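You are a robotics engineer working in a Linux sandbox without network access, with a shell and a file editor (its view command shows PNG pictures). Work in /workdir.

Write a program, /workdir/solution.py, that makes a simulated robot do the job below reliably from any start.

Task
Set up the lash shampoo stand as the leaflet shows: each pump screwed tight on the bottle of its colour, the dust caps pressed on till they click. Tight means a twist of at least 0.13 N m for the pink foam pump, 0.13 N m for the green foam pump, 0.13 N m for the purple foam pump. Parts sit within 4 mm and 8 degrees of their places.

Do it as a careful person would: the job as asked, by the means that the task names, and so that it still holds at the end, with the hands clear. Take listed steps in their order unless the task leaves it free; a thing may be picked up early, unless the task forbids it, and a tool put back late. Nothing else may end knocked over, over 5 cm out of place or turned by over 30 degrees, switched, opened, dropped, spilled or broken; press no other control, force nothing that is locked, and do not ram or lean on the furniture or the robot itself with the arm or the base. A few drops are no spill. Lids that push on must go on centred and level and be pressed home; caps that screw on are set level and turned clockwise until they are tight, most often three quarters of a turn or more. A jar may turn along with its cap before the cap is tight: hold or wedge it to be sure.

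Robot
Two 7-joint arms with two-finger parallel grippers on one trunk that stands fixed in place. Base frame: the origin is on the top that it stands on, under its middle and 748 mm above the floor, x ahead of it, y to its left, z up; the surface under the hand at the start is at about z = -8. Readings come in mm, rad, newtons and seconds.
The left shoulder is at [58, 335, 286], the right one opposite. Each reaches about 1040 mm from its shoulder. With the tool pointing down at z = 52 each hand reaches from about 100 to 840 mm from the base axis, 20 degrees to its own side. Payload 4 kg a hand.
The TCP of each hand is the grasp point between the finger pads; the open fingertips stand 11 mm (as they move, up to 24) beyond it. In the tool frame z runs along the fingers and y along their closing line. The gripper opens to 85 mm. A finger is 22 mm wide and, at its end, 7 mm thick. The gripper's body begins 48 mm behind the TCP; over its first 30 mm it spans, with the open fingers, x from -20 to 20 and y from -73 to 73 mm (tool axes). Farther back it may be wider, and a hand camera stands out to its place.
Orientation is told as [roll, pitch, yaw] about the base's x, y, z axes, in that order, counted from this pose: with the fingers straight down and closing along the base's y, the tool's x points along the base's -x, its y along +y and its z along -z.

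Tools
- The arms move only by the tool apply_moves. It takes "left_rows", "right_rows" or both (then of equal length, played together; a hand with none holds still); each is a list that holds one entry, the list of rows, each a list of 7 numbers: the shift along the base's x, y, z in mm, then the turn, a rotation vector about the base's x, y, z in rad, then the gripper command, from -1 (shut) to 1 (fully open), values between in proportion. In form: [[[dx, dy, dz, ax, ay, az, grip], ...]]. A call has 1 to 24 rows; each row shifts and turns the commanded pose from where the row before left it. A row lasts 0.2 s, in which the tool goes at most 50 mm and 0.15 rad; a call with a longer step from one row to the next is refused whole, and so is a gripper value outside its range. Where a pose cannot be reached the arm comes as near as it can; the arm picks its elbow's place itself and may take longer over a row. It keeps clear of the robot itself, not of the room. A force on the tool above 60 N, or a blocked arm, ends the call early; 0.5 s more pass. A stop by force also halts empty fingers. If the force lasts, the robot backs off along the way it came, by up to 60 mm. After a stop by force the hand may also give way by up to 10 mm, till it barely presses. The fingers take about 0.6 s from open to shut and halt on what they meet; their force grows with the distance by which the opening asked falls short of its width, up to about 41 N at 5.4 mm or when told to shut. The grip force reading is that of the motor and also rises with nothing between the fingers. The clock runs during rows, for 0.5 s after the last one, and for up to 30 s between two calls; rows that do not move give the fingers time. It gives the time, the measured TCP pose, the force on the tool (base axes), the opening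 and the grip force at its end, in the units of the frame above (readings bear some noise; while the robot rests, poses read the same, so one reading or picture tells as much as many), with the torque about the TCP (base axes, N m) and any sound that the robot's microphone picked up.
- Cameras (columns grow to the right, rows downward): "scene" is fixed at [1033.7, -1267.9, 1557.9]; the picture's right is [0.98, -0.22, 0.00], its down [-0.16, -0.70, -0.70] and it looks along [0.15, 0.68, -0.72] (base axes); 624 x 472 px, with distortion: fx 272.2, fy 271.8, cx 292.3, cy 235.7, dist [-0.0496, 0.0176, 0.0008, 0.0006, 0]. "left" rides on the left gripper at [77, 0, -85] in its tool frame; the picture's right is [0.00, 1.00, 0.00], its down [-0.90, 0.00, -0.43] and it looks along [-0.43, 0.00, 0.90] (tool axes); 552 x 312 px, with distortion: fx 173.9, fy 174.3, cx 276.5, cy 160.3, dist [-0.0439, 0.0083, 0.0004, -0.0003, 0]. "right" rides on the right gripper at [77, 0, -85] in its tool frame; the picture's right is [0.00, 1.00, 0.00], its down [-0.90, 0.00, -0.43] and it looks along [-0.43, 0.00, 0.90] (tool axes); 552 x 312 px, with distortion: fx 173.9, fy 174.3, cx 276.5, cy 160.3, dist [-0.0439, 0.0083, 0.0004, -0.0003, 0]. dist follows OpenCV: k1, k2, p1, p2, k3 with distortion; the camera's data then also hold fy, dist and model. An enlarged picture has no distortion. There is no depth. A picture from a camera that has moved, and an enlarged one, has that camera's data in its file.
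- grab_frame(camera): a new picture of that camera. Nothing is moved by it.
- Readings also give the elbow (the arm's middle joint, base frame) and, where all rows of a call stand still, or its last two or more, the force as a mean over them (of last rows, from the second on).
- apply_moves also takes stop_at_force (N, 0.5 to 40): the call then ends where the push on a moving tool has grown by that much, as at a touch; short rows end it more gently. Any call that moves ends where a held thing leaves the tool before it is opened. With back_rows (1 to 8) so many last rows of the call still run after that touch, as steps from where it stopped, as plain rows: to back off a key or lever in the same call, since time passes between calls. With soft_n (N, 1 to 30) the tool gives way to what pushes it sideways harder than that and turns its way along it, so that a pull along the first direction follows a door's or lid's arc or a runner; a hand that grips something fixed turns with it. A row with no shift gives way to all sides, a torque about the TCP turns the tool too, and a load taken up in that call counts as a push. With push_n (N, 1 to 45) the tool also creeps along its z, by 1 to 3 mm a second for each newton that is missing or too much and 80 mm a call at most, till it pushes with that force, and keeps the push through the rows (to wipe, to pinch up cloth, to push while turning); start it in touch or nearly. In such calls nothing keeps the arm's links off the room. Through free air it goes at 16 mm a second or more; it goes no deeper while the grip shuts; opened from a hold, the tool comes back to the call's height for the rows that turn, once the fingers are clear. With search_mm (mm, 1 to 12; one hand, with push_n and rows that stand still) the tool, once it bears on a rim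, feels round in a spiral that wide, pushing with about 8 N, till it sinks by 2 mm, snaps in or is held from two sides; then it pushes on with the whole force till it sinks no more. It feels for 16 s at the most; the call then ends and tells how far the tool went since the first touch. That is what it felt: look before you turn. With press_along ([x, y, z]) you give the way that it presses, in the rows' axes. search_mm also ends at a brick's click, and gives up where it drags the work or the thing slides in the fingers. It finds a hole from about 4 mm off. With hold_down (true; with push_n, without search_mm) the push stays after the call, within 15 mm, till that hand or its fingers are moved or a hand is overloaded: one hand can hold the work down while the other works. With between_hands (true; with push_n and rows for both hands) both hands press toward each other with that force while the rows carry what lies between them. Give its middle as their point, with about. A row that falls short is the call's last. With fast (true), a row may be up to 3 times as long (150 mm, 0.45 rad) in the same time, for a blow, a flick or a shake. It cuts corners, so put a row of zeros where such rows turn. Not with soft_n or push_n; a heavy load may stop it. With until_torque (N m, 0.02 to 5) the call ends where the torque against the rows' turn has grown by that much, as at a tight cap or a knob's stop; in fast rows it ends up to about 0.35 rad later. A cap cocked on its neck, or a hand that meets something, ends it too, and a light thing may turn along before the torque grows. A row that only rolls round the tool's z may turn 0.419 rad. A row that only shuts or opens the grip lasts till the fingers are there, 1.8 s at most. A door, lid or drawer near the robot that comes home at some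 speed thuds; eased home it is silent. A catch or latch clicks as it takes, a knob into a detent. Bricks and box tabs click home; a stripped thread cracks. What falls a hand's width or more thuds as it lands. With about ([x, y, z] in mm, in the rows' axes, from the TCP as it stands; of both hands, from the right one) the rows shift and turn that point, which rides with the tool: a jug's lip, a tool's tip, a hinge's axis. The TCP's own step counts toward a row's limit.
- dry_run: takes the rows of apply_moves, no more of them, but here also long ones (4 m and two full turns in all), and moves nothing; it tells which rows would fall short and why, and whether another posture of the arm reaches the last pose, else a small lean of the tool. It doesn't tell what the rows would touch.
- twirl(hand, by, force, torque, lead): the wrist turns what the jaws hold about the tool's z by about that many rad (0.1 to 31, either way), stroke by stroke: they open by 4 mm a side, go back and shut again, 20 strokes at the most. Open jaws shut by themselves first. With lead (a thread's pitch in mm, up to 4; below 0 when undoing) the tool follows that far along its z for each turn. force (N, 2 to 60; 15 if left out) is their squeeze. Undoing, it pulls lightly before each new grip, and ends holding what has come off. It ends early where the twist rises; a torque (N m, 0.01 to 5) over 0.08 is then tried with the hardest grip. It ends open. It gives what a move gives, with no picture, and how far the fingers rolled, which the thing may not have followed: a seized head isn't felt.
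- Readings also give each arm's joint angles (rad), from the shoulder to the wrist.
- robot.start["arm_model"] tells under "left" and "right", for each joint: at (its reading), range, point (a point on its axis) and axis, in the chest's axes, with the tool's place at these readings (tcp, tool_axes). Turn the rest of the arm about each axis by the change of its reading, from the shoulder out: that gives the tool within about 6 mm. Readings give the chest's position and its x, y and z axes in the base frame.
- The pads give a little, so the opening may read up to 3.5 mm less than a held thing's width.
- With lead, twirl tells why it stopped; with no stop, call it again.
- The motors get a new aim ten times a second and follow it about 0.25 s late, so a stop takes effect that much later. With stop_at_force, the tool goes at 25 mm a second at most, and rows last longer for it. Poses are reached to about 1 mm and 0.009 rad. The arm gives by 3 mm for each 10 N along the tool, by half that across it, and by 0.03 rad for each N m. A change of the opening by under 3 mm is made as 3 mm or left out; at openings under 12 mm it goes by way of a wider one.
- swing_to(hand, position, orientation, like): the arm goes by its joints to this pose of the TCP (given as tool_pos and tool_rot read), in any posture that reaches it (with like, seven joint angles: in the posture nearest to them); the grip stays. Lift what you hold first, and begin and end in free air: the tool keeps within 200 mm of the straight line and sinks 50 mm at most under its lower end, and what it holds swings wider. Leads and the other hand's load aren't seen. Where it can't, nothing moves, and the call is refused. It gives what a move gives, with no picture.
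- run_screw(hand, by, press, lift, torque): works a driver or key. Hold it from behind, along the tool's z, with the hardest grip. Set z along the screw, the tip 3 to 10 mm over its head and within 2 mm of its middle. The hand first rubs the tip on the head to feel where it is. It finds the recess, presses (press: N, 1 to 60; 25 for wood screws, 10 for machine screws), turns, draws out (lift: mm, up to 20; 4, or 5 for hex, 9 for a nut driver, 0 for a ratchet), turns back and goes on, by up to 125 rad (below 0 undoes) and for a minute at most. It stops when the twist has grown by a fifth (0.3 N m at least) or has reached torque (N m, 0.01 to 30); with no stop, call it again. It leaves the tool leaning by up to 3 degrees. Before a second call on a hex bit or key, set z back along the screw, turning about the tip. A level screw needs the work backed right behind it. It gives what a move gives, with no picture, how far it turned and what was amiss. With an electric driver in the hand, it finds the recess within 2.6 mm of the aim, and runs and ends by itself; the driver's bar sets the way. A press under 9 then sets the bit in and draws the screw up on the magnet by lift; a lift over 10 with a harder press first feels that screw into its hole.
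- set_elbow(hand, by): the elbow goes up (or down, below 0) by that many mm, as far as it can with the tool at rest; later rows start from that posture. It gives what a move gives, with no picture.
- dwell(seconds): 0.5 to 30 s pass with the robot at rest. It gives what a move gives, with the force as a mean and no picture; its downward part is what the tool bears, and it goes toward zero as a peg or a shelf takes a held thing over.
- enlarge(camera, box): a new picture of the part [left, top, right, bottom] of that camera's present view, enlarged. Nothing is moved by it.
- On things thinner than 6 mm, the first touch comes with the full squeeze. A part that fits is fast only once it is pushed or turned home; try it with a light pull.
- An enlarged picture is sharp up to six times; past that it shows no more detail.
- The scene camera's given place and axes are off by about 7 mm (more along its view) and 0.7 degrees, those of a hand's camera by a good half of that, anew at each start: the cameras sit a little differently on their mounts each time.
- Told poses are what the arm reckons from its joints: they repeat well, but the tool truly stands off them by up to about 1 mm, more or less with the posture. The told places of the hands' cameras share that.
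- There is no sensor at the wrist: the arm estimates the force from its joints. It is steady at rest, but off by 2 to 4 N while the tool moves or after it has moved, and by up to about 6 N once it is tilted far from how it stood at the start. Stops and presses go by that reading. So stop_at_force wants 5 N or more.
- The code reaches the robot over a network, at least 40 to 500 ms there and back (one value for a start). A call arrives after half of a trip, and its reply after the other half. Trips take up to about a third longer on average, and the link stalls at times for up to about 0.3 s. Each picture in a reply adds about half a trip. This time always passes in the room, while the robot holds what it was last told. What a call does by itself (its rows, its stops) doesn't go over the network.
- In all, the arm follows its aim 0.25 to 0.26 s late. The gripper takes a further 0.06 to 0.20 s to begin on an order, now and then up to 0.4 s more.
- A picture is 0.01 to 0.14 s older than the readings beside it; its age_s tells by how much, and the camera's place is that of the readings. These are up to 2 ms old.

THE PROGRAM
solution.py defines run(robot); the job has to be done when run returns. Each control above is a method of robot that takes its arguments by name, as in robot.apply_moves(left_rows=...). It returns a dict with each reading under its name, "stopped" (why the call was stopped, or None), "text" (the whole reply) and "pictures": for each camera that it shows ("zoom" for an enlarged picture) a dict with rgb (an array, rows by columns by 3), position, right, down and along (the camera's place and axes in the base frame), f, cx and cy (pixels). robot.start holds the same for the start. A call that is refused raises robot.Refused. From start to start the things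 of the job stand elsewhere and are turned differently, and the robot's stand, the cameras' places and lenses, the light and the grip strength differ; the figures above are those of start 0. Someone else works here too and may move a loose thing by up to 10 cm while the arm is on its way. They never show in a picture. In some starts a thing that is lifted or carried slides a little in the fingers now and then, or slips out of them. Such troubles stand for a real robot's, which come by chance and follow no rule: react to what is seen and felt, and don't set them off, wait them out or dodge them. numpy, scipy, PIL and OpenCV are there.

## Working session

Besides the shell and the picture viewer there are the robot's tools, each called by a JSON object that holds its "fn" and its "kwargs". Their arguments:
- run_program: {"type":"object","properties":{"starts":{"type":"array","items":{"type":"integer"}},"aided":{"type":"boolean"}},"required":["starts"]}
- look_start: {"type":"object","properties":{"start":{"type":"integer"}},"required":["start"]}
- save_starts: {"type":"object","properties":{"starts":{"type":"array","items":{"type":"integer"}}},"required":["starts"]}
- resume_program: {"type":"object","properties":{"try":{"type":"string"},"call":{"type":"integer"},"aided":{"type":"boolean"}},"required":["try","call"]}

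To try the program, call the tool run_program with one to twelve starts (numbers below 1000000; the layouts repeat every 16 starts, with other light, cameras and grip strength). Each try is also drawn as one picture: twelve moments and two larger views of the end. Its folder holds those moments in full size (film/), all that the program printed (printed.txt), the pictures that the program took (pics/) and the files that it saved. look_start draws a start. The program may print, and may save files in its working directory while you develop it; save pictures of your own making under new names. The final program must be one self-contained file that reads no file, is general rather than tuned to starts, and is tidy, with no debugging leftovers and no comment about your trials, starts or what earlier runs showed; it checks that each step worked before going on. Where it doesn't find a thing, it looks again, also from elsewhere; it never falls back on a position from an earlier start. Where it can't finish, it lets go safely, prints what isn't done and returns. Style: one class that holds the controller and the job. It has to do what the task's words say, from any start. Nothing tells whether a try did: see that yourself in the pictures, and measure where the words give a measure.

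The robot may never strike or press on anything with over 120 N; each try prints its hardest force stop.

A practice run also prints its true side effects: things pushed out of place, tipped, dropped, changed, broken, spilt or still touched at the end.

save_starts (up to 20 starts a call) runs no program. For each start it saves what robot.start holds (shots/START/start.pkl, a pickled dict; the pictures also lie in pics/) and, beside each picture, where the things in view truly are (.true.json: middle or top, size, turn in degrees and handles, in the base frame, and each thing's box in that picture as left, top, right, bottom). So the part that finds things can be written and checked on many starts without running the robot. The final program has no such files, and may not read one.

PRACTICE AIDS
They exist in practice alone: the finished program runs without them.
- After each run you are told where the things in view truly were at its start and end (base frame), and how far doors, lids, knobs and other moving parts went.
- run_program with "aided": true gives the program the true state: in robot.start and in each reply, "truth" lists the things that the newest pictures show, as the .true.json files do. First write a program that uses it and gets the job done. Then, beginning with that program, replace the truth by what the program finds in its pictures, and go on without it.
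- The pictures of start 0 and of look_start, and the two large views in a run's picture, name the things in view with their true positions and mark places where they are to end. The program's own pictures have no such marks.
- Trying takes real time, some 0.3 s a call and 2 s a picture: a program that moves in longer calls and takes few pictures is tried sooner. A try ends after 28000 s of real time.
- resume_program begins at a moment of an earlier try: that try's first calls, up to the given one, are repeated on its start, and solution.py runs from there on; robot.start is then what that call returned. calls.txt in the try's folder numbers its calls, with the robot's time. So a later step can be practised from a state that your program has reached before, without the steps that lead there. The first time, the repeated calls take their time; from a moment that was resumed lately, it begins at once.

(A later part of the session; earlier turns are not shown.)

```bash
cd /workdir; cat src/10_motion.py
```

```text
    # ------------------------------------------------------------------ robot

    def call(self, control, **arguments):
        reply = getattr(self.robot, control)(**arguments)
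        self.state.update(reply)
        self.clicks += bool(re.search(r"heard:.*(snap|click)", reply["text"]))
        return reply

    def pose(self, hand):
        axes = Rotation.from_euler("xyz", self.state[hand + "_tool_rot"]).as_matrix() @ TOOL_DOWN
        return make_pose(self.state[hand + "_tool_pos"], axes)

    def angles(self, hand):
        return np.array(self.state[hand + "_joint angles"])

    def rows(self, hand, steps):
        grip = float(np.clip(self.opening[hand] / 42.5 - 1, -1, 1))
        return {hand + "_rows": [[[float(v) for v in step] + [grip] for step in steps]]}

    def play(self, hand, steps, **options):
        """Runs rows in as many calls as it takes and returns the last reply."""
        for chunk in np.array_split(np.asarray(steps, float), -(-len(steps) // 24)):
            reply = self.call("apply_moves", **self.rows(hand, chunk), **options)
            if reply["stopped"]:
                break
        self.check_grip(hand)
        if re.search("blocked|passed its limit", reply["stopped"] or ""):
            raise Trouble(f"the {hand} arm met something: {reply['stopped']}")
        return reply

    def check_grip(self, hand):
        held = self.held[hand]
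        if held and self.state[hand + "_opening"] < held.opening - 2.5:
            held.part.seen_at, self.held[hand] = self.pose(hand)[:3, 3], None
            raise Trouble(f"the {self.name(held.part)} slipped out of the fingers")

    @staticmethod
    def name(part):
        return f"{part.colour} {part.kind}" if part.colour else part.kind

    def set_jaws(self, hand, opening):
        self.opening[hand] = float(np.clip(opening, 0, 85))
        self.play(hand, np.zeros((1, 6)))
        return self.state[hand + "_opening"]

    def move(self, hand, goal, stride=40.0, **options):
        """Moves straight to a pose nearby."""
        return self.play(hand, leg(self.pose(hand), goal, stride), **options)

    def lower(self, hand, goal, force=6.0):
        """Moves straight toward a pose till the tool meets something; tells whether it did."""
        for _ in range(4):
            before, idle = self.pose(hand)[:3, 3], np.array(self.state[hand + "_contact_force"])
            stopped = self.move(hand, goal, 10.0, stop_at_force=force)["stopped"]
            pushed = np.dot(idle - self.state[hand + "_contact_force"], unit(goal[:3, 3] - before))
            if pushed > force + 1 or not stopped:
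                return pushed > force + 1
            if norm(self.pose(hand)[:3, 3] - before) < 1.0:
                break
        return True

    def settle(self, hand, goal):
        """Moves to a pose and takes out what the arm misses it by."""
        for _ in range(3):
            self.move(hand, goal, 25.0)
            miss = pose_steps(np.array([self.pose(hand), goal]))[0]
            if norm(miss[:3]) < 0.35 and norm(miss[3:]) < 0.005:
                break

    # ------------------------------------------------------------------ reach and room

    def shoulder(self, hand):
        return np.array(self.state["chest position"]) + (60.0, 330.0 if hand == "left" else -330.0, 0.0)

    def links(self, hand, angles):
        """The joints' points and axes, and the tool's pose, for sets of joint angles."""
        model = self.arm_model[hand]
        moved = make_pose(self.state["chest position"], np.transpose(self.state["chest axes"]))
        points, axes = [], []
        for k, (point, axis) in enumerate(zip(np.array(model["point"]), unit(model["axis"]))):
            turn = turn_matrix(np.multiply.outer(angles[..., k] - model["at"][k], axis))
            moved = moved @ make_pose(point - turn @ point, turn)
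            points.append(transform(moved, [point])[..., 0, :])
            axes.append(moved[..., :3, :3] @ axis)
        return Record(points=np.stack(points, -2), axes=np.stack(axes, -2), elbow=points[3], wrist=points[5],
                      tool=moved @ make_pose(model["tcp"], np.transpose(model["tool_axes"])))

    def posture(self, hand, poses):
        """Roughly, the arm's reach, elbow, wrist and joint angles for tool poses, with the elbow up and out.

        The angles come in two sets, the second with the wrist flipped."""
        side = SIDES[hand]
        wrist = poses[..., :3, 3] - WRIST_TO_TCP * poses[..., :3, 2]
        line = wrist - self.shoulder(hand)
        reach, ahead = norm(line), unit(line)
        along = np.minimum((reach ** 2 + UPPER_ARM ** 2 - FOREARM ** 2) / (2 * reach), UPPER_ARM - 0.5)
        left = unit(np.cross(UP, ahead))
        bulge = unit(np.cross(ahead, left) + ELBOW_OUT * side * left)
        upper = along[..., None] * ahead + np.sqrt(UPPER_ARM ** 2 - along ** 2)[..., None] * bulge
        hinge = np.cross(bulge, ahead)
        upper_axes, fore_axes = (np.stack([np.cross(hinge, link), hinge, link], -1) for link in (unit(upper), unit(line - upper)))
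        flex = np.arccos(np.clip((upper_axes * fore_axes)[..., 2:].sum(-2), -1, 1))
        in_forearm = np.swapaxes(fore_axes, -1, -2) @ poses[..., :3, :3] * (-1, -1, 1)
        angles = np.concatenate([zyz_angles(upper_axes), flex, zyz_angles(in_forearm)], -1)
        flipped = (angles - np.pi * np.sign(angles) * (0, 0, 0, 0, 1, 0, 1)) * (1, 1, 1, 1, 1, -1, 1)
        return Record(reach=reach, elbow=self.shoulder(hand) + upper, wrist=wrist, tool=poses,
                      angles=np.array([angles, flipped]) * (-side, 1, side, 1, side, 1, side))

    def solve(self, hand, pose, angles):
        """The joint angles, near to the given ones, that take the tool to a pose or as near to it as they can."""
        low, high = np.transpose(self.arm_model[hand]["range"])
        for _ in range(12):
            arm = self.links(hand, angles)
            rates = np.hstack([np.cross(arm.axes, arm.tool[:3, 3] - arm.points), 300 * arm.axes])
            miss = pose_steps(np.array([arm.tool, pose]))[0] * (1, 1, 1, 300, 300, 300)
            if norm(miss) < 0.05:
                break
            change = rates @ np.linalg.solve(rates.T @ rates + (40 + 30 * norm(miss)) * np.eye(6), miss)
            angles = np.clip(angles + change / max(1, norm(change) / 0.4), low + (0.02, 0.02, 0.02, 0.15, 0.02, 0.02, 0.02), high - 0.02)
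        return angles

    @staticmethod
    def strain(posture):
        """For either set of angles: zero for an easy posture, rising to one at the joints' ends."""
        azimuth, _, _, _, twist, bend, roll = np.moveaxis(np.abs(posture.angles), -1, 0)
        return functools.reduce(np.maximum, [0, (posture.reach - 670) / 58, (340 - posture.reach) / 75, (azimuth - 2.3) / 0.6,
                                             twist - 1.6, (bend - 1.65) / 0.33, (0.55 - bend) / 0.35, (roll - 2.3) / 0.6])

    def boxes(self, skip):
        return [(pose @ middle, half) for kind, pose in self.fixed.items() if kind not in skip
                for middle, half in fixed_boxes(kind)["floor" in skip and kind.endswith("tray"):]]

    def overhang(self, points):
        """How far points lie outside the stretch of table on which the things of the job stand."""
        corners = np.vstack([transform(pose, half * np.array([(-1, -1, 0), (1, -1, 0), (1, 1, 0), (-1, 1, 0)]))
                             for pose, half in self.boxes(())])
        sides = ConvexHull(corners[:, :2]).equations
        return (points[..., :2] @ sides[:, :2].T + sides[:, 2]).max(-1)

    def gaps(self, points, skip=()):
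        """Distance from points to the nearest thing in the room but for the parts, or named things, to skip."""
        flat = points.reshape(-1, 3)
        if len(flat) == 0:
            return points[..., 0]
        gap = flat[:, 2] - (-np.inf if "floor" in skip else self.table)
        for x, y, top, radius in BODY:
            gap = np.minimum(gap, np.maximum(np.hypot(flat[:, 0] - x, flat[:, 1] - y) - radius, flat[:, 2] - top))
        if self.field is not None:
            cells = np.rint((flat - self.field.origin) / self.field.cell).astype(int)
            inside = np.all((cells >= 0) & (cells < self.field.distance.shape), axis=1)
            gap[inside] = np.minimum(gap[inside], self.field.distance[tuple(cells[inside].T)])
        low = np.flatnonzero(flat[:, 2] < self.table + 380)
        near, near_gap = flat[low], gap[low]
        for pose, half in self.boxes(skip):
            outside = np.abs((near - pose[:3, 3]) @ pose[:3, :3]) - half
            near_gap = np.minimum(near_gap, norm(np.maximum(outside, 0)) + np.minimum(outside.max(1), 0))
        for part in self.parts:
            if part.foot is None or any(part is other for other in skip):
                continue
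            close = np.flatnonzero(norm(near - part.foot) < 210)
            station = (near[close] - part.foot) @ part.axis
            radial = norm(near[close] - part.foot - np.outer(station, part.axis))
            for first, last, radius in SHAPES[part.kind]:
                a, b = np.maximum(first - station, station - last), radial - radius
                distance = np.hypot(np.maximum(a, 0), np.maximum(b, 0)) + np.minimum(np.maximum(a, b), 0)
                near_gap[close] = np.minimum(near_gap[close], distance)
        gap[low] = near_gap
        return gap.reshape(points.shape[:-1])

    @staticmethod
    def cover(arm, opening, load=None):
        """Middles and radii of spheres round hand, forearm and load (spheres in the tool frame) in each posture.

        The farther a piece is from the fingertips, the more it is asked to keep away."""
        spheres = hand_spheres(opening)
        radii = spheres[:, 3] + np.clip(-spheres[:, 2] - 25, 0, 200) * 0.05
        if load is not None:
            spheres, radii = np.vstack([spheres, load]), np.r_[radii, load[:, 3]]
        share = np.array([0.15, 0.3, 0.5, 0.75, 1.0])[:, None]
        forearm = arm.wrist[..., None, :] * (1 - share) + arm.elbow[..., None, :] * share
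        return np.concatenate([transform(arm.tool, spheres[:, :3]), forearm], -2), np.r_[radii, 60, 60, 65, 65, 70]

    def room(self, arm, opening, skip=(), load=None):
        """The least gap between an arm and the things in the room, in each posture."""
        points, radii = self.cover(arm, opening, load)
        return (self.gaps(points, skip) - radii).min(-1)

    def load(self, hand):
        held = self.held[hand]
        return placed(held.in_hand, part_spheres(held.part.kind)) if held else np.zeros((0, 4))

    # ------------------------------------------------------------------ routes

    def within_reach(self, hand, pose):
        """The pose, shifted level toward or away from the shoulder as far as the arm needs."""
        line = self.posture(hand, pose).wrist - self.shoulder(hand)
        level = norm(line[:2])
        limits = np.sqrt(np.maximum(np.array([330.0, 705.0]) ** 2 - line[2] ** 2, 150.0 ** 2))
        return shifted(pose, np.r_[line[:2] / level, 0] * (np.clip(level, *limits) - level))

    def clearance(self, hand, arm):
        """Like room, for a hand with its present opening and load, and with the other arm where it now is."""
        other, held = OTHER[hand], self.held[hand]
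        in_the_way = self.cover(self.links(other, self.angles(other)), self.state[other + "_opening"], self.load(other))
        opening, load = self.state[hand + "_opening"], self.load(hand)
        sagged = self.gaps(transform(arm.tool, load[:, :3]) - UP * (SAG[held.part.kind] if held else 0)) - load[:, 3]
        return np.min([self.room(arm, opening, load=load), apart(self.cover(arm, opening, load), in_the_way),
                       sagged.min(-1, initial=np.inf)], 0)

    def stops_between(self, hand, first, last):
        """Joint angles, without the first, that cut a swing into short ones whose ends lie in a line."""
        stops = np.linspace(first, last, int(np.abs(last - first)[:6].max() / 1.0) + 2)
        tools = self.links(hand, stops).tool
        line = make_pose(np.linspace(tools[0, :3, 3], tools[-1, :3, 3], len(stops)), tools[:, :3, :3])
        return [self.solve(hand, self.within_reach(hand, pose), angles) for pose, angles in zip(line[1:-1], stops[1:-1])] + [last]

    def route(self, hand, goal, then):
        """The joint angles at the stops of a free way to a pose: a low one, that keeps a load over the table."""
        onward = self.posture(hand, np.array([goal, *then]))
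        costs = self.strain(onward).max(1) ** 2 + 0.05 * np.abs(onward.angles[:, 0] - self.angles(hand)).max(1)
        joints = np.array([self.angles(hand), self.solve(hand, goal, onward.angles[costs.argmin(), 0])])
        ends = self.links(hand, joints).tool
        if norm(ends[1, :3, 3] - goal[:3, 3]) > 3:
            return None
        at_ends, best, best_cost = self.clearance(hand, self.links(hand, joints)) - 1.5, None, np.inf
        for rank, (lift, back) in enumerate([(None, 0), *itertools.product((0, 30, 60, 120, 190, 270), (0, 70))]):
            if rank / 3 >= best_cost:
                break
            rises = np.zeros(2) if lift is None else ends[:, 2, 3].max() + lift - ends[:, 2, 3]
            corners = shifted(ends, np.outer(rises, UP) - back * ends[:, :3, 2] * (1, 1, 0))
            first, last = (self.solve(hand, self.within_reach(hand, corner), angles) if rise else angles
                           for corner, rise, angles in zip(corners, rises, joints))
            stops = [joints[0]]
            for corner in (first, last, joints[1]):
                stops += self.stops_between(hand, stops[-1], corner) if norm(corner - stops[-1]) > 0 else []
            arm = self.links(hand, np.vstack([joints] + [np.linspace(a, b, int(norm(b - a) / 0.03) + 3) for a, b in zip(stops, stops[1:])]))
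            gaps, path = self.clearance(hand, arm), arm.tool[:, :3, 3]
            wanted = np.minimum((at_ends + cdist(path, ends[:, :3, 3]) / 5).min(1), MARGIN - 1.5)
            cost = rank / 3 + max((wanted - gaps).max(), 0)
            if self.held[hand]:
                cost += max(self.overhang(path).max() - max(*self.overhang(path[:2]), -90) - 30, 0) / 20
            if gaps.min() >= min(4, *at_ends) and cost < best_cost:
                best, best_cost = stops[1:], cost
        return best

    def can_follow(self, hand, poses):
        """Whether the arm can go straight through these poses from where it is."""
        steps = pose_steps(np.array([self.pose(hand), *poses]))
        return "fall short" not in self.robot.dry_run(**self.rows(hand, steps))["text"]

    def go(self, hand, goal, then=()):
        """Swings an arm to a pose; tells whether it got there and can go on through the poses in 'then'."""
        stops = self.route(hand, goal, then)
        for angles in stops or ():
            pose = self.links(hand, angles).tool
            try:
                reply = self.call("swing_to", hand=hand, position=pose[:3, 3].tolist(), like=angles.tolist(),
                                  orientation=Rotation.from_matrix(pose[:3, :3] @ TOOL_DOWN).as_euler("xyz").tolist())
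            except self.robot.Refused:
                return False
            self.check_grip(hand)
            if reply["stopped"]:
                raise Trouble(f"the {hand} arm was stopped on its way: {reply['stopped']}")
        return stops is not None and (len(then) == 0 or self.can_follow(hand, then))

    def park(self, hand):
        """Takes a hand out to its side, clear of the other one."""
        side = SIDES[hand]
        if hand not in self.parked:
            poses = make_pose([330, side * 520, SAFE_HEIGHT + 20], yaw_matrix(np.radians(np.arange(0, 360, 45))) @ TOOL_DOWN)
            rolls = self.posture(hand, poses).angles[0, :, 6]
            if not any(self.go(hand, pose) for pose in poses[np.argsort(np.abs(rolls - self.angles(hand)[6] / 2))[:3]]):
                raise Trouble(f"the {hand} arm found no way out to its side")
            self.parked.add(hand)

    def travel(self, hand, goal, then=(), opening=None):
        """Like go, with the other hand out of the way; at the end, empty jaws are set to an opening."""
        self.park(OTHER[hand])
        self.parked.discard(hand)
        if not self.go(hand, goal, then):
            self.dead_ends[hand].append(goal)
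            return False
        if opening not in (None, self.opening[hand]) and not self.held[hand]:
            self.set_jaws(hand, opening)
        return True

    def effort(self, hand, poses):
        """The largest turn of a joint on the way to each pose."""
        arm = self.posture(hand, poses)
        return np.choose(self.strain(arm).argmin(0), np.abs(arm.angles - self.angles(hand)).max(-1))
```

```bash
cd /workdir; cat src/20_grasp.py
```

```text
    # ------------------------------------------------------------------ planning grasps

    @staticmethod
    def part_pose(part):
        return make_pose(part.foot, axis_frame(part.axis))

    @staticmethod
    def grip_poses(grip, rolls):
        """Tool poses in a part's frame. The fingers slant from the part's axis, with the camera on either
        side, and meet the axis 'depth' beyond the TCP; at roll 0 the hand stands out along the part's x."""
        z = np.array([-np.sin(grip.slant), 0.0, -np.cos(grip.slant)])
        y = np.array([0.0, grip.side, 0.0])
        pose = make_pose(UP * grip.station - z * grip.depth, np.stack([np.cross(y, z), y, z], -1))
        return make_pose(np.zeros(3), yaw_matrix(rolls)) @ pose

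    @staticmethod
    def grips(kind, holds, slants, lying, play=11.0, hands=HANDS):
        """The ways for the hands to grip a part at these holds and slants (degrees)."""
        depths = {"bottle": (6, 11, 16), "pump": (6, 11, 16), "cap": (10, 15), "brush": (19, 22, 25)}[kind]
        for hand, (station, width, reluctance), slant, side in itertools.product(hands, holds, np.radians(slants), (1, -1)):
            for depth in (depths if width > 25 or kind == "brush" else (16, 21)) if lying else (10 if kind == "cap" else 6,):
                yield Record(hand=hand, station=station, width=width, opening=width + play, slant=slant, side=side,
                             depth=depth, cost=reluctance + 0.08 * depth)

    def rate(self, hand, poses, ways, opening, skip, load=None, least=0.8):
        """The cost of standing at each pose and of the straight ways (shifts) to and from it."""
        stops = np.stack([poses] + [shifted(poses, way * share) for way in ways for share in (0.25, 0.6, 1.0)], 1)
        strain = self.strain(self.posture(hand, stops)).max(-1).min(0)
        cost = np.full(len(poses), np.inf)
        able = np.flatnonzero(strain < 1)
        able = able[self.room(self.posture(hand, poses[able]), opening, skip, load) > least]
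        gap = self.room(self.posture(hand, stops[able]), opening, skip, load)
        gap = np.minimum(gap[:, 0], gap[:, 1:].min(1, initial=np.inf) - 1)
        tight = 3 * np.exp(-np.maximum(gap, 0) / 3) + 1.5 * np.exp(-np.maximum(gap, 0) / 12)
        refused = 3 * nearness(poses[able], self.dead_ends[hand], 0.4, 130)
        cost[able] = np.where(gap > least, 2.5 * strain[able] ** 2 + tight + refused, np.inf)
        return cost

    def rate_picks(self, grip, poses, skip):
        return grip.cost + self.rate(grip.hand, poses, [-60 * poses[:, :3, 2]], grip.opening, skip)

    def seat_options(self, hand, kind, in_hand, width, seat):
        """Tool poses that stand a held part on a seat of the stand, and their costs."""
        poses = make_pose(self.seat_pose(seat)[:3, 3], yaw_matrix(np.radians(np.arange(0, 360, 10.0)))) @ np.linalg.inv(in_hand)
        return poses, self.rate(hand, poses, [UP * (SEAT_WAY[kind] + SAG[kind] + MARGIN), -50 * poses[:, :3, 2]], width + 10, [])

    def rate_seating(self, grip, kind, seat):
        in_hand = np.linalg.inv(self.grip_poses(grip, 0.0))
        return self.seat_options(grip.hand, kind, in_hand, grip.width, seat)[1].min() + 1.2 * grip.slant ** 2

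    @staticmethod
    def staleness(part, poses):
        """An added cost for tool poses like those that were of no use with a part."""
        return 4 * nearness(poses, part.tried, 0.35, 25)

    def grasps(self, part, seat=None, play=11.0):
        """Grasps, the best first, by which a part can be put on a seat in one go; with no seat, lifted at all."""
        lying, holds = abs(part.axis[2]) < 0.7, HOLDS[part.kind]
        rolls = np.radians(np.arange(-45, 46, 7.5) if lying else np.arange(0, 360, 15.0))
        if lying:
            slants = range(30, 151, 12) if seat is None else (25, 35, 45, 55, 65, 78, 90)
        else:
            slants = (0, 12, 24, 34, 44, 55) if part.axis[2] > 0 else (125, 135, 145)
        found, seating = [], {}
        for grip in self.grips(part.kind, holds if seat is None else holds[:1], slants, lying, play):
            poses = self.part_pose(part) @ self.grip_poses(grip, rolls)
            costs = self.rate_picks(grip, poses, [part]) + (3 * rolls ** 2 if lying else 0)
            if seat is None:
                costs += 1.5 * np.arccos(np.clip(-poses[:, 2, 2], -1, 1)) ** 2
            elif np.isfinite(costs).any():
                key = grip.hand, grip.slant, grip.side
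                seating[key] = seating[key] if key in seating else self.rate_seating(grip, part.kind, seat)
                costs += seating[key]
            costs += self.staleness(part, poses)
            found += [Record(grip=grip, pose=pose, cost=cost) for pose, cost in zip(poses, costs) if np.isfinite(cost)]
        return sorted(found, key=lambda grasp: grasp.cost)

    def way_out(self, part, grasp):
        """The shifts by which a gripped part is drawn clear of what stands over it, if there are any."""
        if part.axis[2] > 0.9:
            return [unit(UP + part.axis) * (95 if part.kind == "pump" else 45)]
        hand, width = grasp.grip.hand, grasp.grip.width
        load = placed(np.linalg.inv(grasp.pose) @ self.part_pose(part), part_spheres(part.kind))
        least = min(1.0, self.room(self.posture(hand, shifted(grasp.pose, UP * 6)), width, [part], load) - 1.5)
        best, best_cost = None, np.inf
        for rise, distance in itertools.product((18, 8), (0, 25, 50, 80, 115)):
            for aside in distance * heading(np.radians(np.arange(0, 360, 30.0 if distance else 360.0))):
                corners = np.array([UP * rise, UP * rise + aside, UP * 85 + aside])
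                arm = self.posture(hand, shifted(grasp.pose, np.vstack([np.linspace(a, b, 9) for a, b in zip(corners, corners[1:])])))
                gaps = self.room(arm, width, [part], load)
                cost = distance / 40 + 3 * np.exp(-gaps.min() / 5) + 3 * np.exp(-gaps[9:].min() / 5)
                if gaps.min() > least and cost < best_cost and self.strain(arm).max(-1).min() < 1:
                    best, best_cost = list(corners), cost
        return best

    def pushes(self, part):
        """Pushes with the shut fingertips, the best first, that move a part toward free room."""
        spheres = placed(self.part_pose(part), part_spheres(part.kind))
        shifts = np.vstack([length * heading(np.radians(np.arange(0, 360, 20.0))) for length in PUSH_LENGTHS])
        moved = spheres[:, :3] + shifts[:, None, None] * np.linspace(0.25, 1, 4)[:, None, None]
        gaps = np.minimum(self.gaps(moved, [part, "floor"]) - spheres[:, 3], 20)
        headroom = np.minimum(self.gaps(part.seen_at + shifts + UP * 55, [part, "floor"]), 55)
        gains = (gaps[:, -1].mean(1) + 2 * np.minimum(gaps.min(2), 3).mean(1) + headroom / 2
                 - np.maximum(self.overhang(moved[:, -1]).max(1) + 40, 0) / 3)
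        leans = np.vstack([np.zeros(3), 0.55 * heading(np.radians(np.arange(30, 360, 60.0)))]
                          + [lean * heading(np.radians([210, 240, 270, 300, 330])) for lean in (0.85, 1.1)])
        places, found = list(itertools.product(spheres[::-2], (-0.2, 0.4), (0, 12))), []
        for rank, k in enumerate(np.argsort(-gains)):
            way = unit(shifts[k])
            for quarter, hand in itertools.product(range(4), HANDS):
                axes = yaw_matrix(np.arctan2(way[1], way[0])) @ turn_matrix(leans) @ yaw_matrix(quarter * np.pi / 2) @ TOOL_DOWN
                tips = np.array([sphere[:3] + UP * height * sphere[3] - way * (sphere[3] + (14, 10)[quarter % 2] + back)
                                 for sphere, height, back in places])
                poses = make_pose(tips[:, None] - fingertip(0) * axes[:, :, 2] + np.outer(5 * norm(leans) ** 2, way), axes).reshape(-1, 4, 4)
                ways = np.repeat([shifts[k] + way * (back + 3) for _, _, back in places], len(axes), 0)
                costs = np.add.outer([2 * height + back / 6 - sphere[3] / 8 for sphere, height, back in places], 2 * norm(leans)).ravel()
                costs += self.rate(hand, poses, [-60 * poses[:, :3, 2]], 0.0, []) + self.staleness(part, poses) - gains[k] / 4
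                able = np.isfinite(costs)
                costs[able] += self.rate(hand, poses[able], [ways[able]], 0.0, [part])
                found += [Record(hand=hand, pose=poses[i], way=ways[i], cost=costs[i]) for i in np.flatnonzero(np.isfinite(costs))]
            if rank > 5 and len(found) > 20:
                break
        return sorted(found, key=lambda push: push.cost)

    def rest_options(self, hand, seat):
        """Tool poses that set the held part down, first those on a tray nearby from where it goes on well."""
        held = self.held[hand]
        kind, station = held.part.kind, HOLDS[held.part.kind][0][0]
        spots = np.array([(x, y, self.table + 3) for x in MAP_X[::20] for y in MAP_Y[::20]])
        spots = spots[self.overhang(spots) < -55]
        spots[:, 2] += TRAY_FLOOR * (self.gaps(spots) < 0)
        turns = yaw_matrix(np.radians(np.arange(0, 360, 22.5)))
        spheres, options = part_spheres(kind), []
        for lying in (True, False) if kind in ("bottle", "cap") else (True,):
            frames = turns @ axis_frame(heading(0.0)) if lying else turns
            offsets = lying * (UP * spheres[:, 3].max() - station * frames[:, :, 2])
            rests = make_pose(spots[:, None] + offsets, frames).reshape(-1, 4, 4)
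            rests = rests[(self.gaps(transform(shifted(rests, UP * 20), spheres[:, :3])) - spheres[:, 3]).min(1) > 15]
            standing_out = -np.linalg.inv(held.in_hand)[:3, 2]
            roll = make_pose(np.zeros(3), yaw_matrix(-np.arctan2(standing_out[1], standing_out[0])))
            poses = rests @ roll @ np.linalg.inv(held.in_hand)
            costs = 0.6 * self.rate(hand, poses, [UP * 50, -50 * poses[:, :3, 2]], held.width + 10, [])
            costs += sum(norm(poses[:, :2, 3] - end[:2, 3]) for end in (self.pose(hand), self.fixed["stand"])) / 170
            costs += (self.gaps(poses[:, :3, 3] * (1, 1, 0) + UP * (self.table + 3)) > 0) * (1.0 if kind == "pump" else 4.0)
            keep = np.argsort(costs)[:min(250, np.isfinite(costs).sum())]
            onward = np.full(len(keep), 30.0)
            for grip in self.grips(kind, HOLDS[kind][:1], (40, 55, 78) if lying else (0, 30), lying):
                seating = self.rate_seating(grip, kind, seat)
                if np.isfinite(seating) and len(keep):
                    onward = np.minimum(onward, seating + self.rate_picks(grip, rests[keep] @ self.grip_poses(grip, 0.0), []))
            options += zip(costs[keep] + onward, poses[keep])
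        return [pose for _, pose in sorted(options, key=lambda option: option[0])]
```

```bash
cd /workdir; cat src/50_handle.py
```

```text
    # ------------------------------------------------------------------ handling parts

    def reach_for(self, grasp, then=()):
        """Brings a hand to where it is a straight way from a grasp; tells whether it could."""
        return self.travel(grasp.grip.hand, shifted(grasp.pose, -60 * grasp.pose[:3, 2]), [grasp.pose, *then], grasp.grip.opening)

    def close_on(self, part, grasp, correction):
        """Goes on to a grasp, shifted by a correction, and shuts the fingers on the part; returns their opening."""
        hand, goal = grasp.grip.hand, shifted(grasp.pose, correction)
        part.tried.append(goal)
        self.move(hand, shifted(goal, -30 * goal[:3, 2]))
        if self.lower(hand, goal, 8.0) and norm(self.pose(hand)[:3, 3] - goal[:3, 3]) > 4:
            raise Trouble(f"the fingers met something on their way to the {self.name(part)}")
        self.settle(hand, goal)
        opening = self.set_jaws(hand, grasp.grip.width - SQUEEZE[part.kind])
        if not -3.8 < opening - grasp.grip.width < 4.5:
            raise Trouble(f"the fingers did not close on the {self.name(part)}")
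        return opening

    def take(self, part, grasps):
        """Picks a part up by the first grasp that the arm can get to; returns the hand, or None."""
        for grasp in distinct(grasps, lambda grasp: grasp.pose, 10):
            hand, way_out = grasp.grip.hand, self.way_out(part, grasp)
            if way_out and self.reach_for(grasp, shifted(grasp.pose, way_out)):
                break
        else:
            return None
        opening = self.close_on(part, grasp, self.confirm(part, hand))
        tool = self.pose(hand)
        in_hand = np.linalg.inv(tool) @ self.part_pose(part)
        axis = unit(in_hand[:3, 2] * (1, 0, 1))
        held_point = (in_hand[:3, 3] + grasp.grip.station * in_hand[:3, 2]) * (1, 0, 1)
        self.held[hand] = Record(part=part, width=grasp.grip.width, opening=opening, tries=0,
                                 in_hand=make_pose(held_point - grasp.grip.station * axis, axis_frame(axis)))
        part.foot, part.seat = None, None
        for way in way_out:
            self.move(hand, shifted(tool, way), 20.0)
        self.check_hold(hand)
        return hand

    def nudge(self, part):
        """Pushes a part that can't be gripped where it lies a little way toward free room."""
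        for push in distinct(self.pushes(part), lambda push: push.pose, 8):
            hand, hover, end = push.hand, shifted(push.pose, -60 * push.pose[:3, 2]), shifted(push.pose, push.way)
            if self.travel(hand, hover, [push.pose, end], 1.0):
                part.tried.append(push.pose)
                if not self.lower(hand, push.pose):
                    self.move(hand, end, 10.0, stop_at_force=7)
                    self.note(part, shifted(self.part_pose(part), 0.7 * (self.pose(hand)[:3, 3] - push.pose[:3, 3])))
                    self.move(hand, push.pose, 15.0)
                return self.back_off()
        raise Trouble(f"found no way to grip the {self.name(part)}")

    def check_hold(self, hand):
        """Looks at how the held part lies in the fingers; returns by how far its ends have slid."""
        held, tool = self.held[hand], self.pose(hand)
        kind, before = held.part.kind, tool @ held.in_hand
        view = self.look(hand, self.middle(kind, before), 0.55 * SHAPES[kind][-1][1] + 12)
        x, y, z = tool[:3, :3].T
        sliding = np.array([[*x, 0, 0, 0], [*z, 0, 0, 0], [0, 0, 0, *(0.02 * y)]])
        play = np.array([[*(0.4 * y), 0, 0, 0], [0, 0, 0, *(0.004 * np.cross(y, before[:3, 2]))]])
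        kept, score = self.fit(kind, before, [view], np.vstack([0.4 * sliding, play]), ["load"], (1.0, 0.5))
        shifts = [out * z for out in (-6, 0, 6, 12)]
        shifts += [along * before[:3, 2] for along in (-40, -32, -24, -16, -8, 8, 16, 24) if abs(along) < 1.5 * SAG[kind] + 9]
        guesses = [twisted(kept, np.r_[shift, turn * y], tool[:3, 3] + 12 * z - shift) for shift in shifts for turn in (-0.4, -0.2, 0, 0.2, 0.4)]
        slid, slid_score = max((self.fit(kind, guess, [view], np.vstack([3 * sliding, play]), ["load"]) for guess in guesses),
                               key=lambda result: result[1])
        pose = slid if slid_score > max(1.15 * score, score + 0.07, SEEN + 0.03) else kept
        held.in_hand = np.linalg.inv(tool) @ pose
        ends = [(0, 0, 0), (0, 0, SHAPES[kind][-1][1])]
        return norm(transform(pose, ends) - transform(before, ends)).max()

    def let_go(self, hand):
        """Opens the fingers where the held part stands, and draws the hand back."""
        held, self.held[hand] = self.held[hand], None
        pose = self.pose(hand)
        self.note(held.part, pose @ held.in_hand)
        held.part.tried = []
        self.set_jaws(hand, held.width + 10)
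        self.move(hand, shifted(pose, -20 * pose[:3, 2]), 10.0)
        self.move(hand, shifted(pose, -55 * pose[:3, 2]))

    def set_down(self, hand, seat):
        """Sets the held part on a tray so that it can be taken by a better grasp."""
        for pose in distinct(self.rest_options(hand, seat), lambda pose: pose, 12):
            if self.travel(hand, shifted(pose, UP * 50), [pose]):
                self.check_hold(hand)
                self.move(hand, shifted(pose, UP * 15))
                self.lower(hand, shifted(pose, -UP * 8))
                return self.let_go(hand)
        raise Trouble(f"found no place to set the {self.name(self.held[hand].part)} down")

    def upright_over(self, hand, seat):
        """The pose, nearest to the hand's own, in which the held part stands on a seat."""
        part = self.pose(hand) @ self.held[hand].in_hand
        lean = np.cross(part[:3, 2], UP)
        axes = turn_matrix(unit(lean) * np.arctan2(norm(lean), part[2, 2])) @ part[:3, :3]
        return make_pose(self.seat_pose(seat)[:3, 3], axes) @ np.linalg.inv(self.held[hand].in_hand)

    def carry(self, hand, seat):
        """Brings the held part upright over its seat; tells whether the arm can."""
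        held = self.held[hand]
        rise = UP * (SEAT_WAY[held.part.kind] + SAG[held.part.kind] + MARGIN)
        for tries in range(4):
            self.seek_stand(hand)
            poses, costs = self.seat_options(hand, held.part.kind, held.in_hand, held.width, seat)
            costs += 0.15 * self.effort(hand, poses)
            options = poses[np.argsort(costs)[:np.isfinite(costs).sum()]]
            if not any(self.travel(hand, shifted(pose, rise), [pose]) for pose in distinct(options, lambda pose: pose, 8)):
                return False
            if max(self.check_hold(hand), self.check_stand(hand)) < 4 and (tries or not self.stand_in_doubt):
                break
        return True

    def insert(self, hand, seat):
        """Lowers the held part onto its seat, feeling round for the opening where it meets a rim."""
        held = self.held[hand]
        kind, goal = held.part.kind, self.upright_over(hand, seat)
        height, step = SEAT_WAY[kind] + 8, {"brush": 1.2, "bottle": 1.3}.get(kind, 2.0)
        offsets = [np.zeros(3)] + [step * ring_number * heading(2 * np.pi * k / (6 * ring_number))
                                   for ring_number in (1, 2) for k in range(6 * ring_number)]
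        for taps, offset in enumerate(offsets):
            self.settle(hand, shifted(goal, offset + UP * height))
            if not self.lower(hand, shifted(goal, offset - UP * 9)):
                raise Trouble(f"the {self.name(held.part)} met nothing where its seat should be")
            height = self.pose(hand)[2, 3] - goal[2, 3]
            if height < (6 if taps < 4 else min(SEAT_WAY[kind] - 10, 25)):
                return
            height += 4
            self.move(hand, shifted(self.pose(hand), UP * 4))
            if taps % 5 == 0 and max(self.check_hold(hand), self.check_stand(hand)) > 4:
                raise Trouble(f"the {self.name(held.part)} or the stand has shifted")
            if kind == "cap" and taps == 6:
                held.in_hand = held.in_hand @ CAP_FLIP
                raise Trouble("the cap seems to be upside down")
        raise Trouble(f"the {self.name(held.part)} did not go in")

    def withdraw(self, hand):
        """Takes a hand out from among the things by the freer way, or by the other one where that is barred."""
        held = self.held[hand]
        if not held and self.state[hand + "_opening"] > self.opening[hand] + 2:
            self.set_jaws(hand, self.state[hand + "_opening"] + 9)
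        pose = self.pose(hand)
        ways = [UP * 100, UP * 50] if held else [-65 * pose[:3, 2], UP * 65]
        costs = [self.rate(hand, shifted(pose, way / 2)[None], [way / 2], self.opening[hand], [], self.load(hand), -50)[0] for way in ways]
        for k in np.argsort(np.add(costs, (0, 2))):
            with contextlib.suppress(Trouble):
                return self.move(hand, shifted(pose, ways[k]), 20.0)

    def back_off(self):
        """Takes both hands out from among the things, the upper one first."""
        for hand in sorted(HANDS, key=lambda hand: -self.pose(hand)[2, 3]):
            with contextlib.suppress(Trouble, self.robot.Refused):
                height = self.pose(hand)[2, 3]
                if height < SAFE_HEIGHT - 40:
                    self.withdraw(hand)
                if not self.parked and not self.held[hand] and self.pose(OTHER[hand])[2, 3] < height and self.fixed:
                    self.park(hand)

    def pick_up(self, part, seat):
        """Takes a part, if it can by a grasp that also serves to seat it; returns the hand, or None."""
        direct = self.grasps(part, seat)
        return (self.take(part, [grasp for grasp in direct if grasp.cost < 9]) or self.take(part, self.grasps(part))
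                or self.take(part, direct) or self.take(part, self.grasps(part, play=5.0)))

    def holder(self, part):
        return next((hand for hand in HANDS if self.held[hand] and self.held[hand].part is part), None)

    def bring(self, part):
        """Puts a part on its seat, with a change of grip where that is needed, and sees that it is there."""
        for _ in range(6):
            if not self.holder(part):
                self.locate(part)
                for other in [other for other in self.parts if other.in_doubt]:
                    with contextlib.suppress(Trouble):
                        self.locate(other, everywhere=False)
                if self.is_on(part, self.seat_for(part)):
                    return
                if not self.pick_up(part, self.seat_for(part)):
                    self.nudge(part)
                    continue
            hand, seat = self.holder(part), self.seat_for(part)
            self.held[hand].tries += 1
            if self.held[hand].tries <= 2 and self.fit_to_seat(hand) and self.carry(hand, seat):
                self.insert(hand, seat)
                self.let_go(hand)
            else:
                self.set_down(hand, seat)
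        raise Trouble(f"the {self.name(part)} does not sit in its place")

    def fit_to_seat(self, hand):
        """Whether the fingers hold the part by a stretch that stays clear of its seat."""
        held = self.held[hand]
        station = transform(np.linalg.inv(held.in_hand), [(0, 0, 12)])[0, 2]
        return abs(station - HOLDS[held.part.kind][0][0]) < 20

    def is_on(self, part, seat, leeway=7.0):
        """Whether a part stands on a seat; if so, it is taken to go with the stand from now on."""
        def miss():
            return transform(np.linalg.inv(self.fixed["stand"]), [part.seen_at])[0] - self.middle(part.kind, make_pose(seat, np.eye(3)))

        part.seat = None
        if part.axis[2] > 0.99 and abs(miss()[2]) < leeway:
            if 2 < norm(miss()[:2]) < 110:
                hand = min(HANDS, key=lambda hand: hand in self.parked)
                self.check_stand(hand)
                self.seek_stand(hand)
            if norm(miss()[:2]) < 4.5:
                self.note_seated(part, seat)
        return part.seat is not None
```

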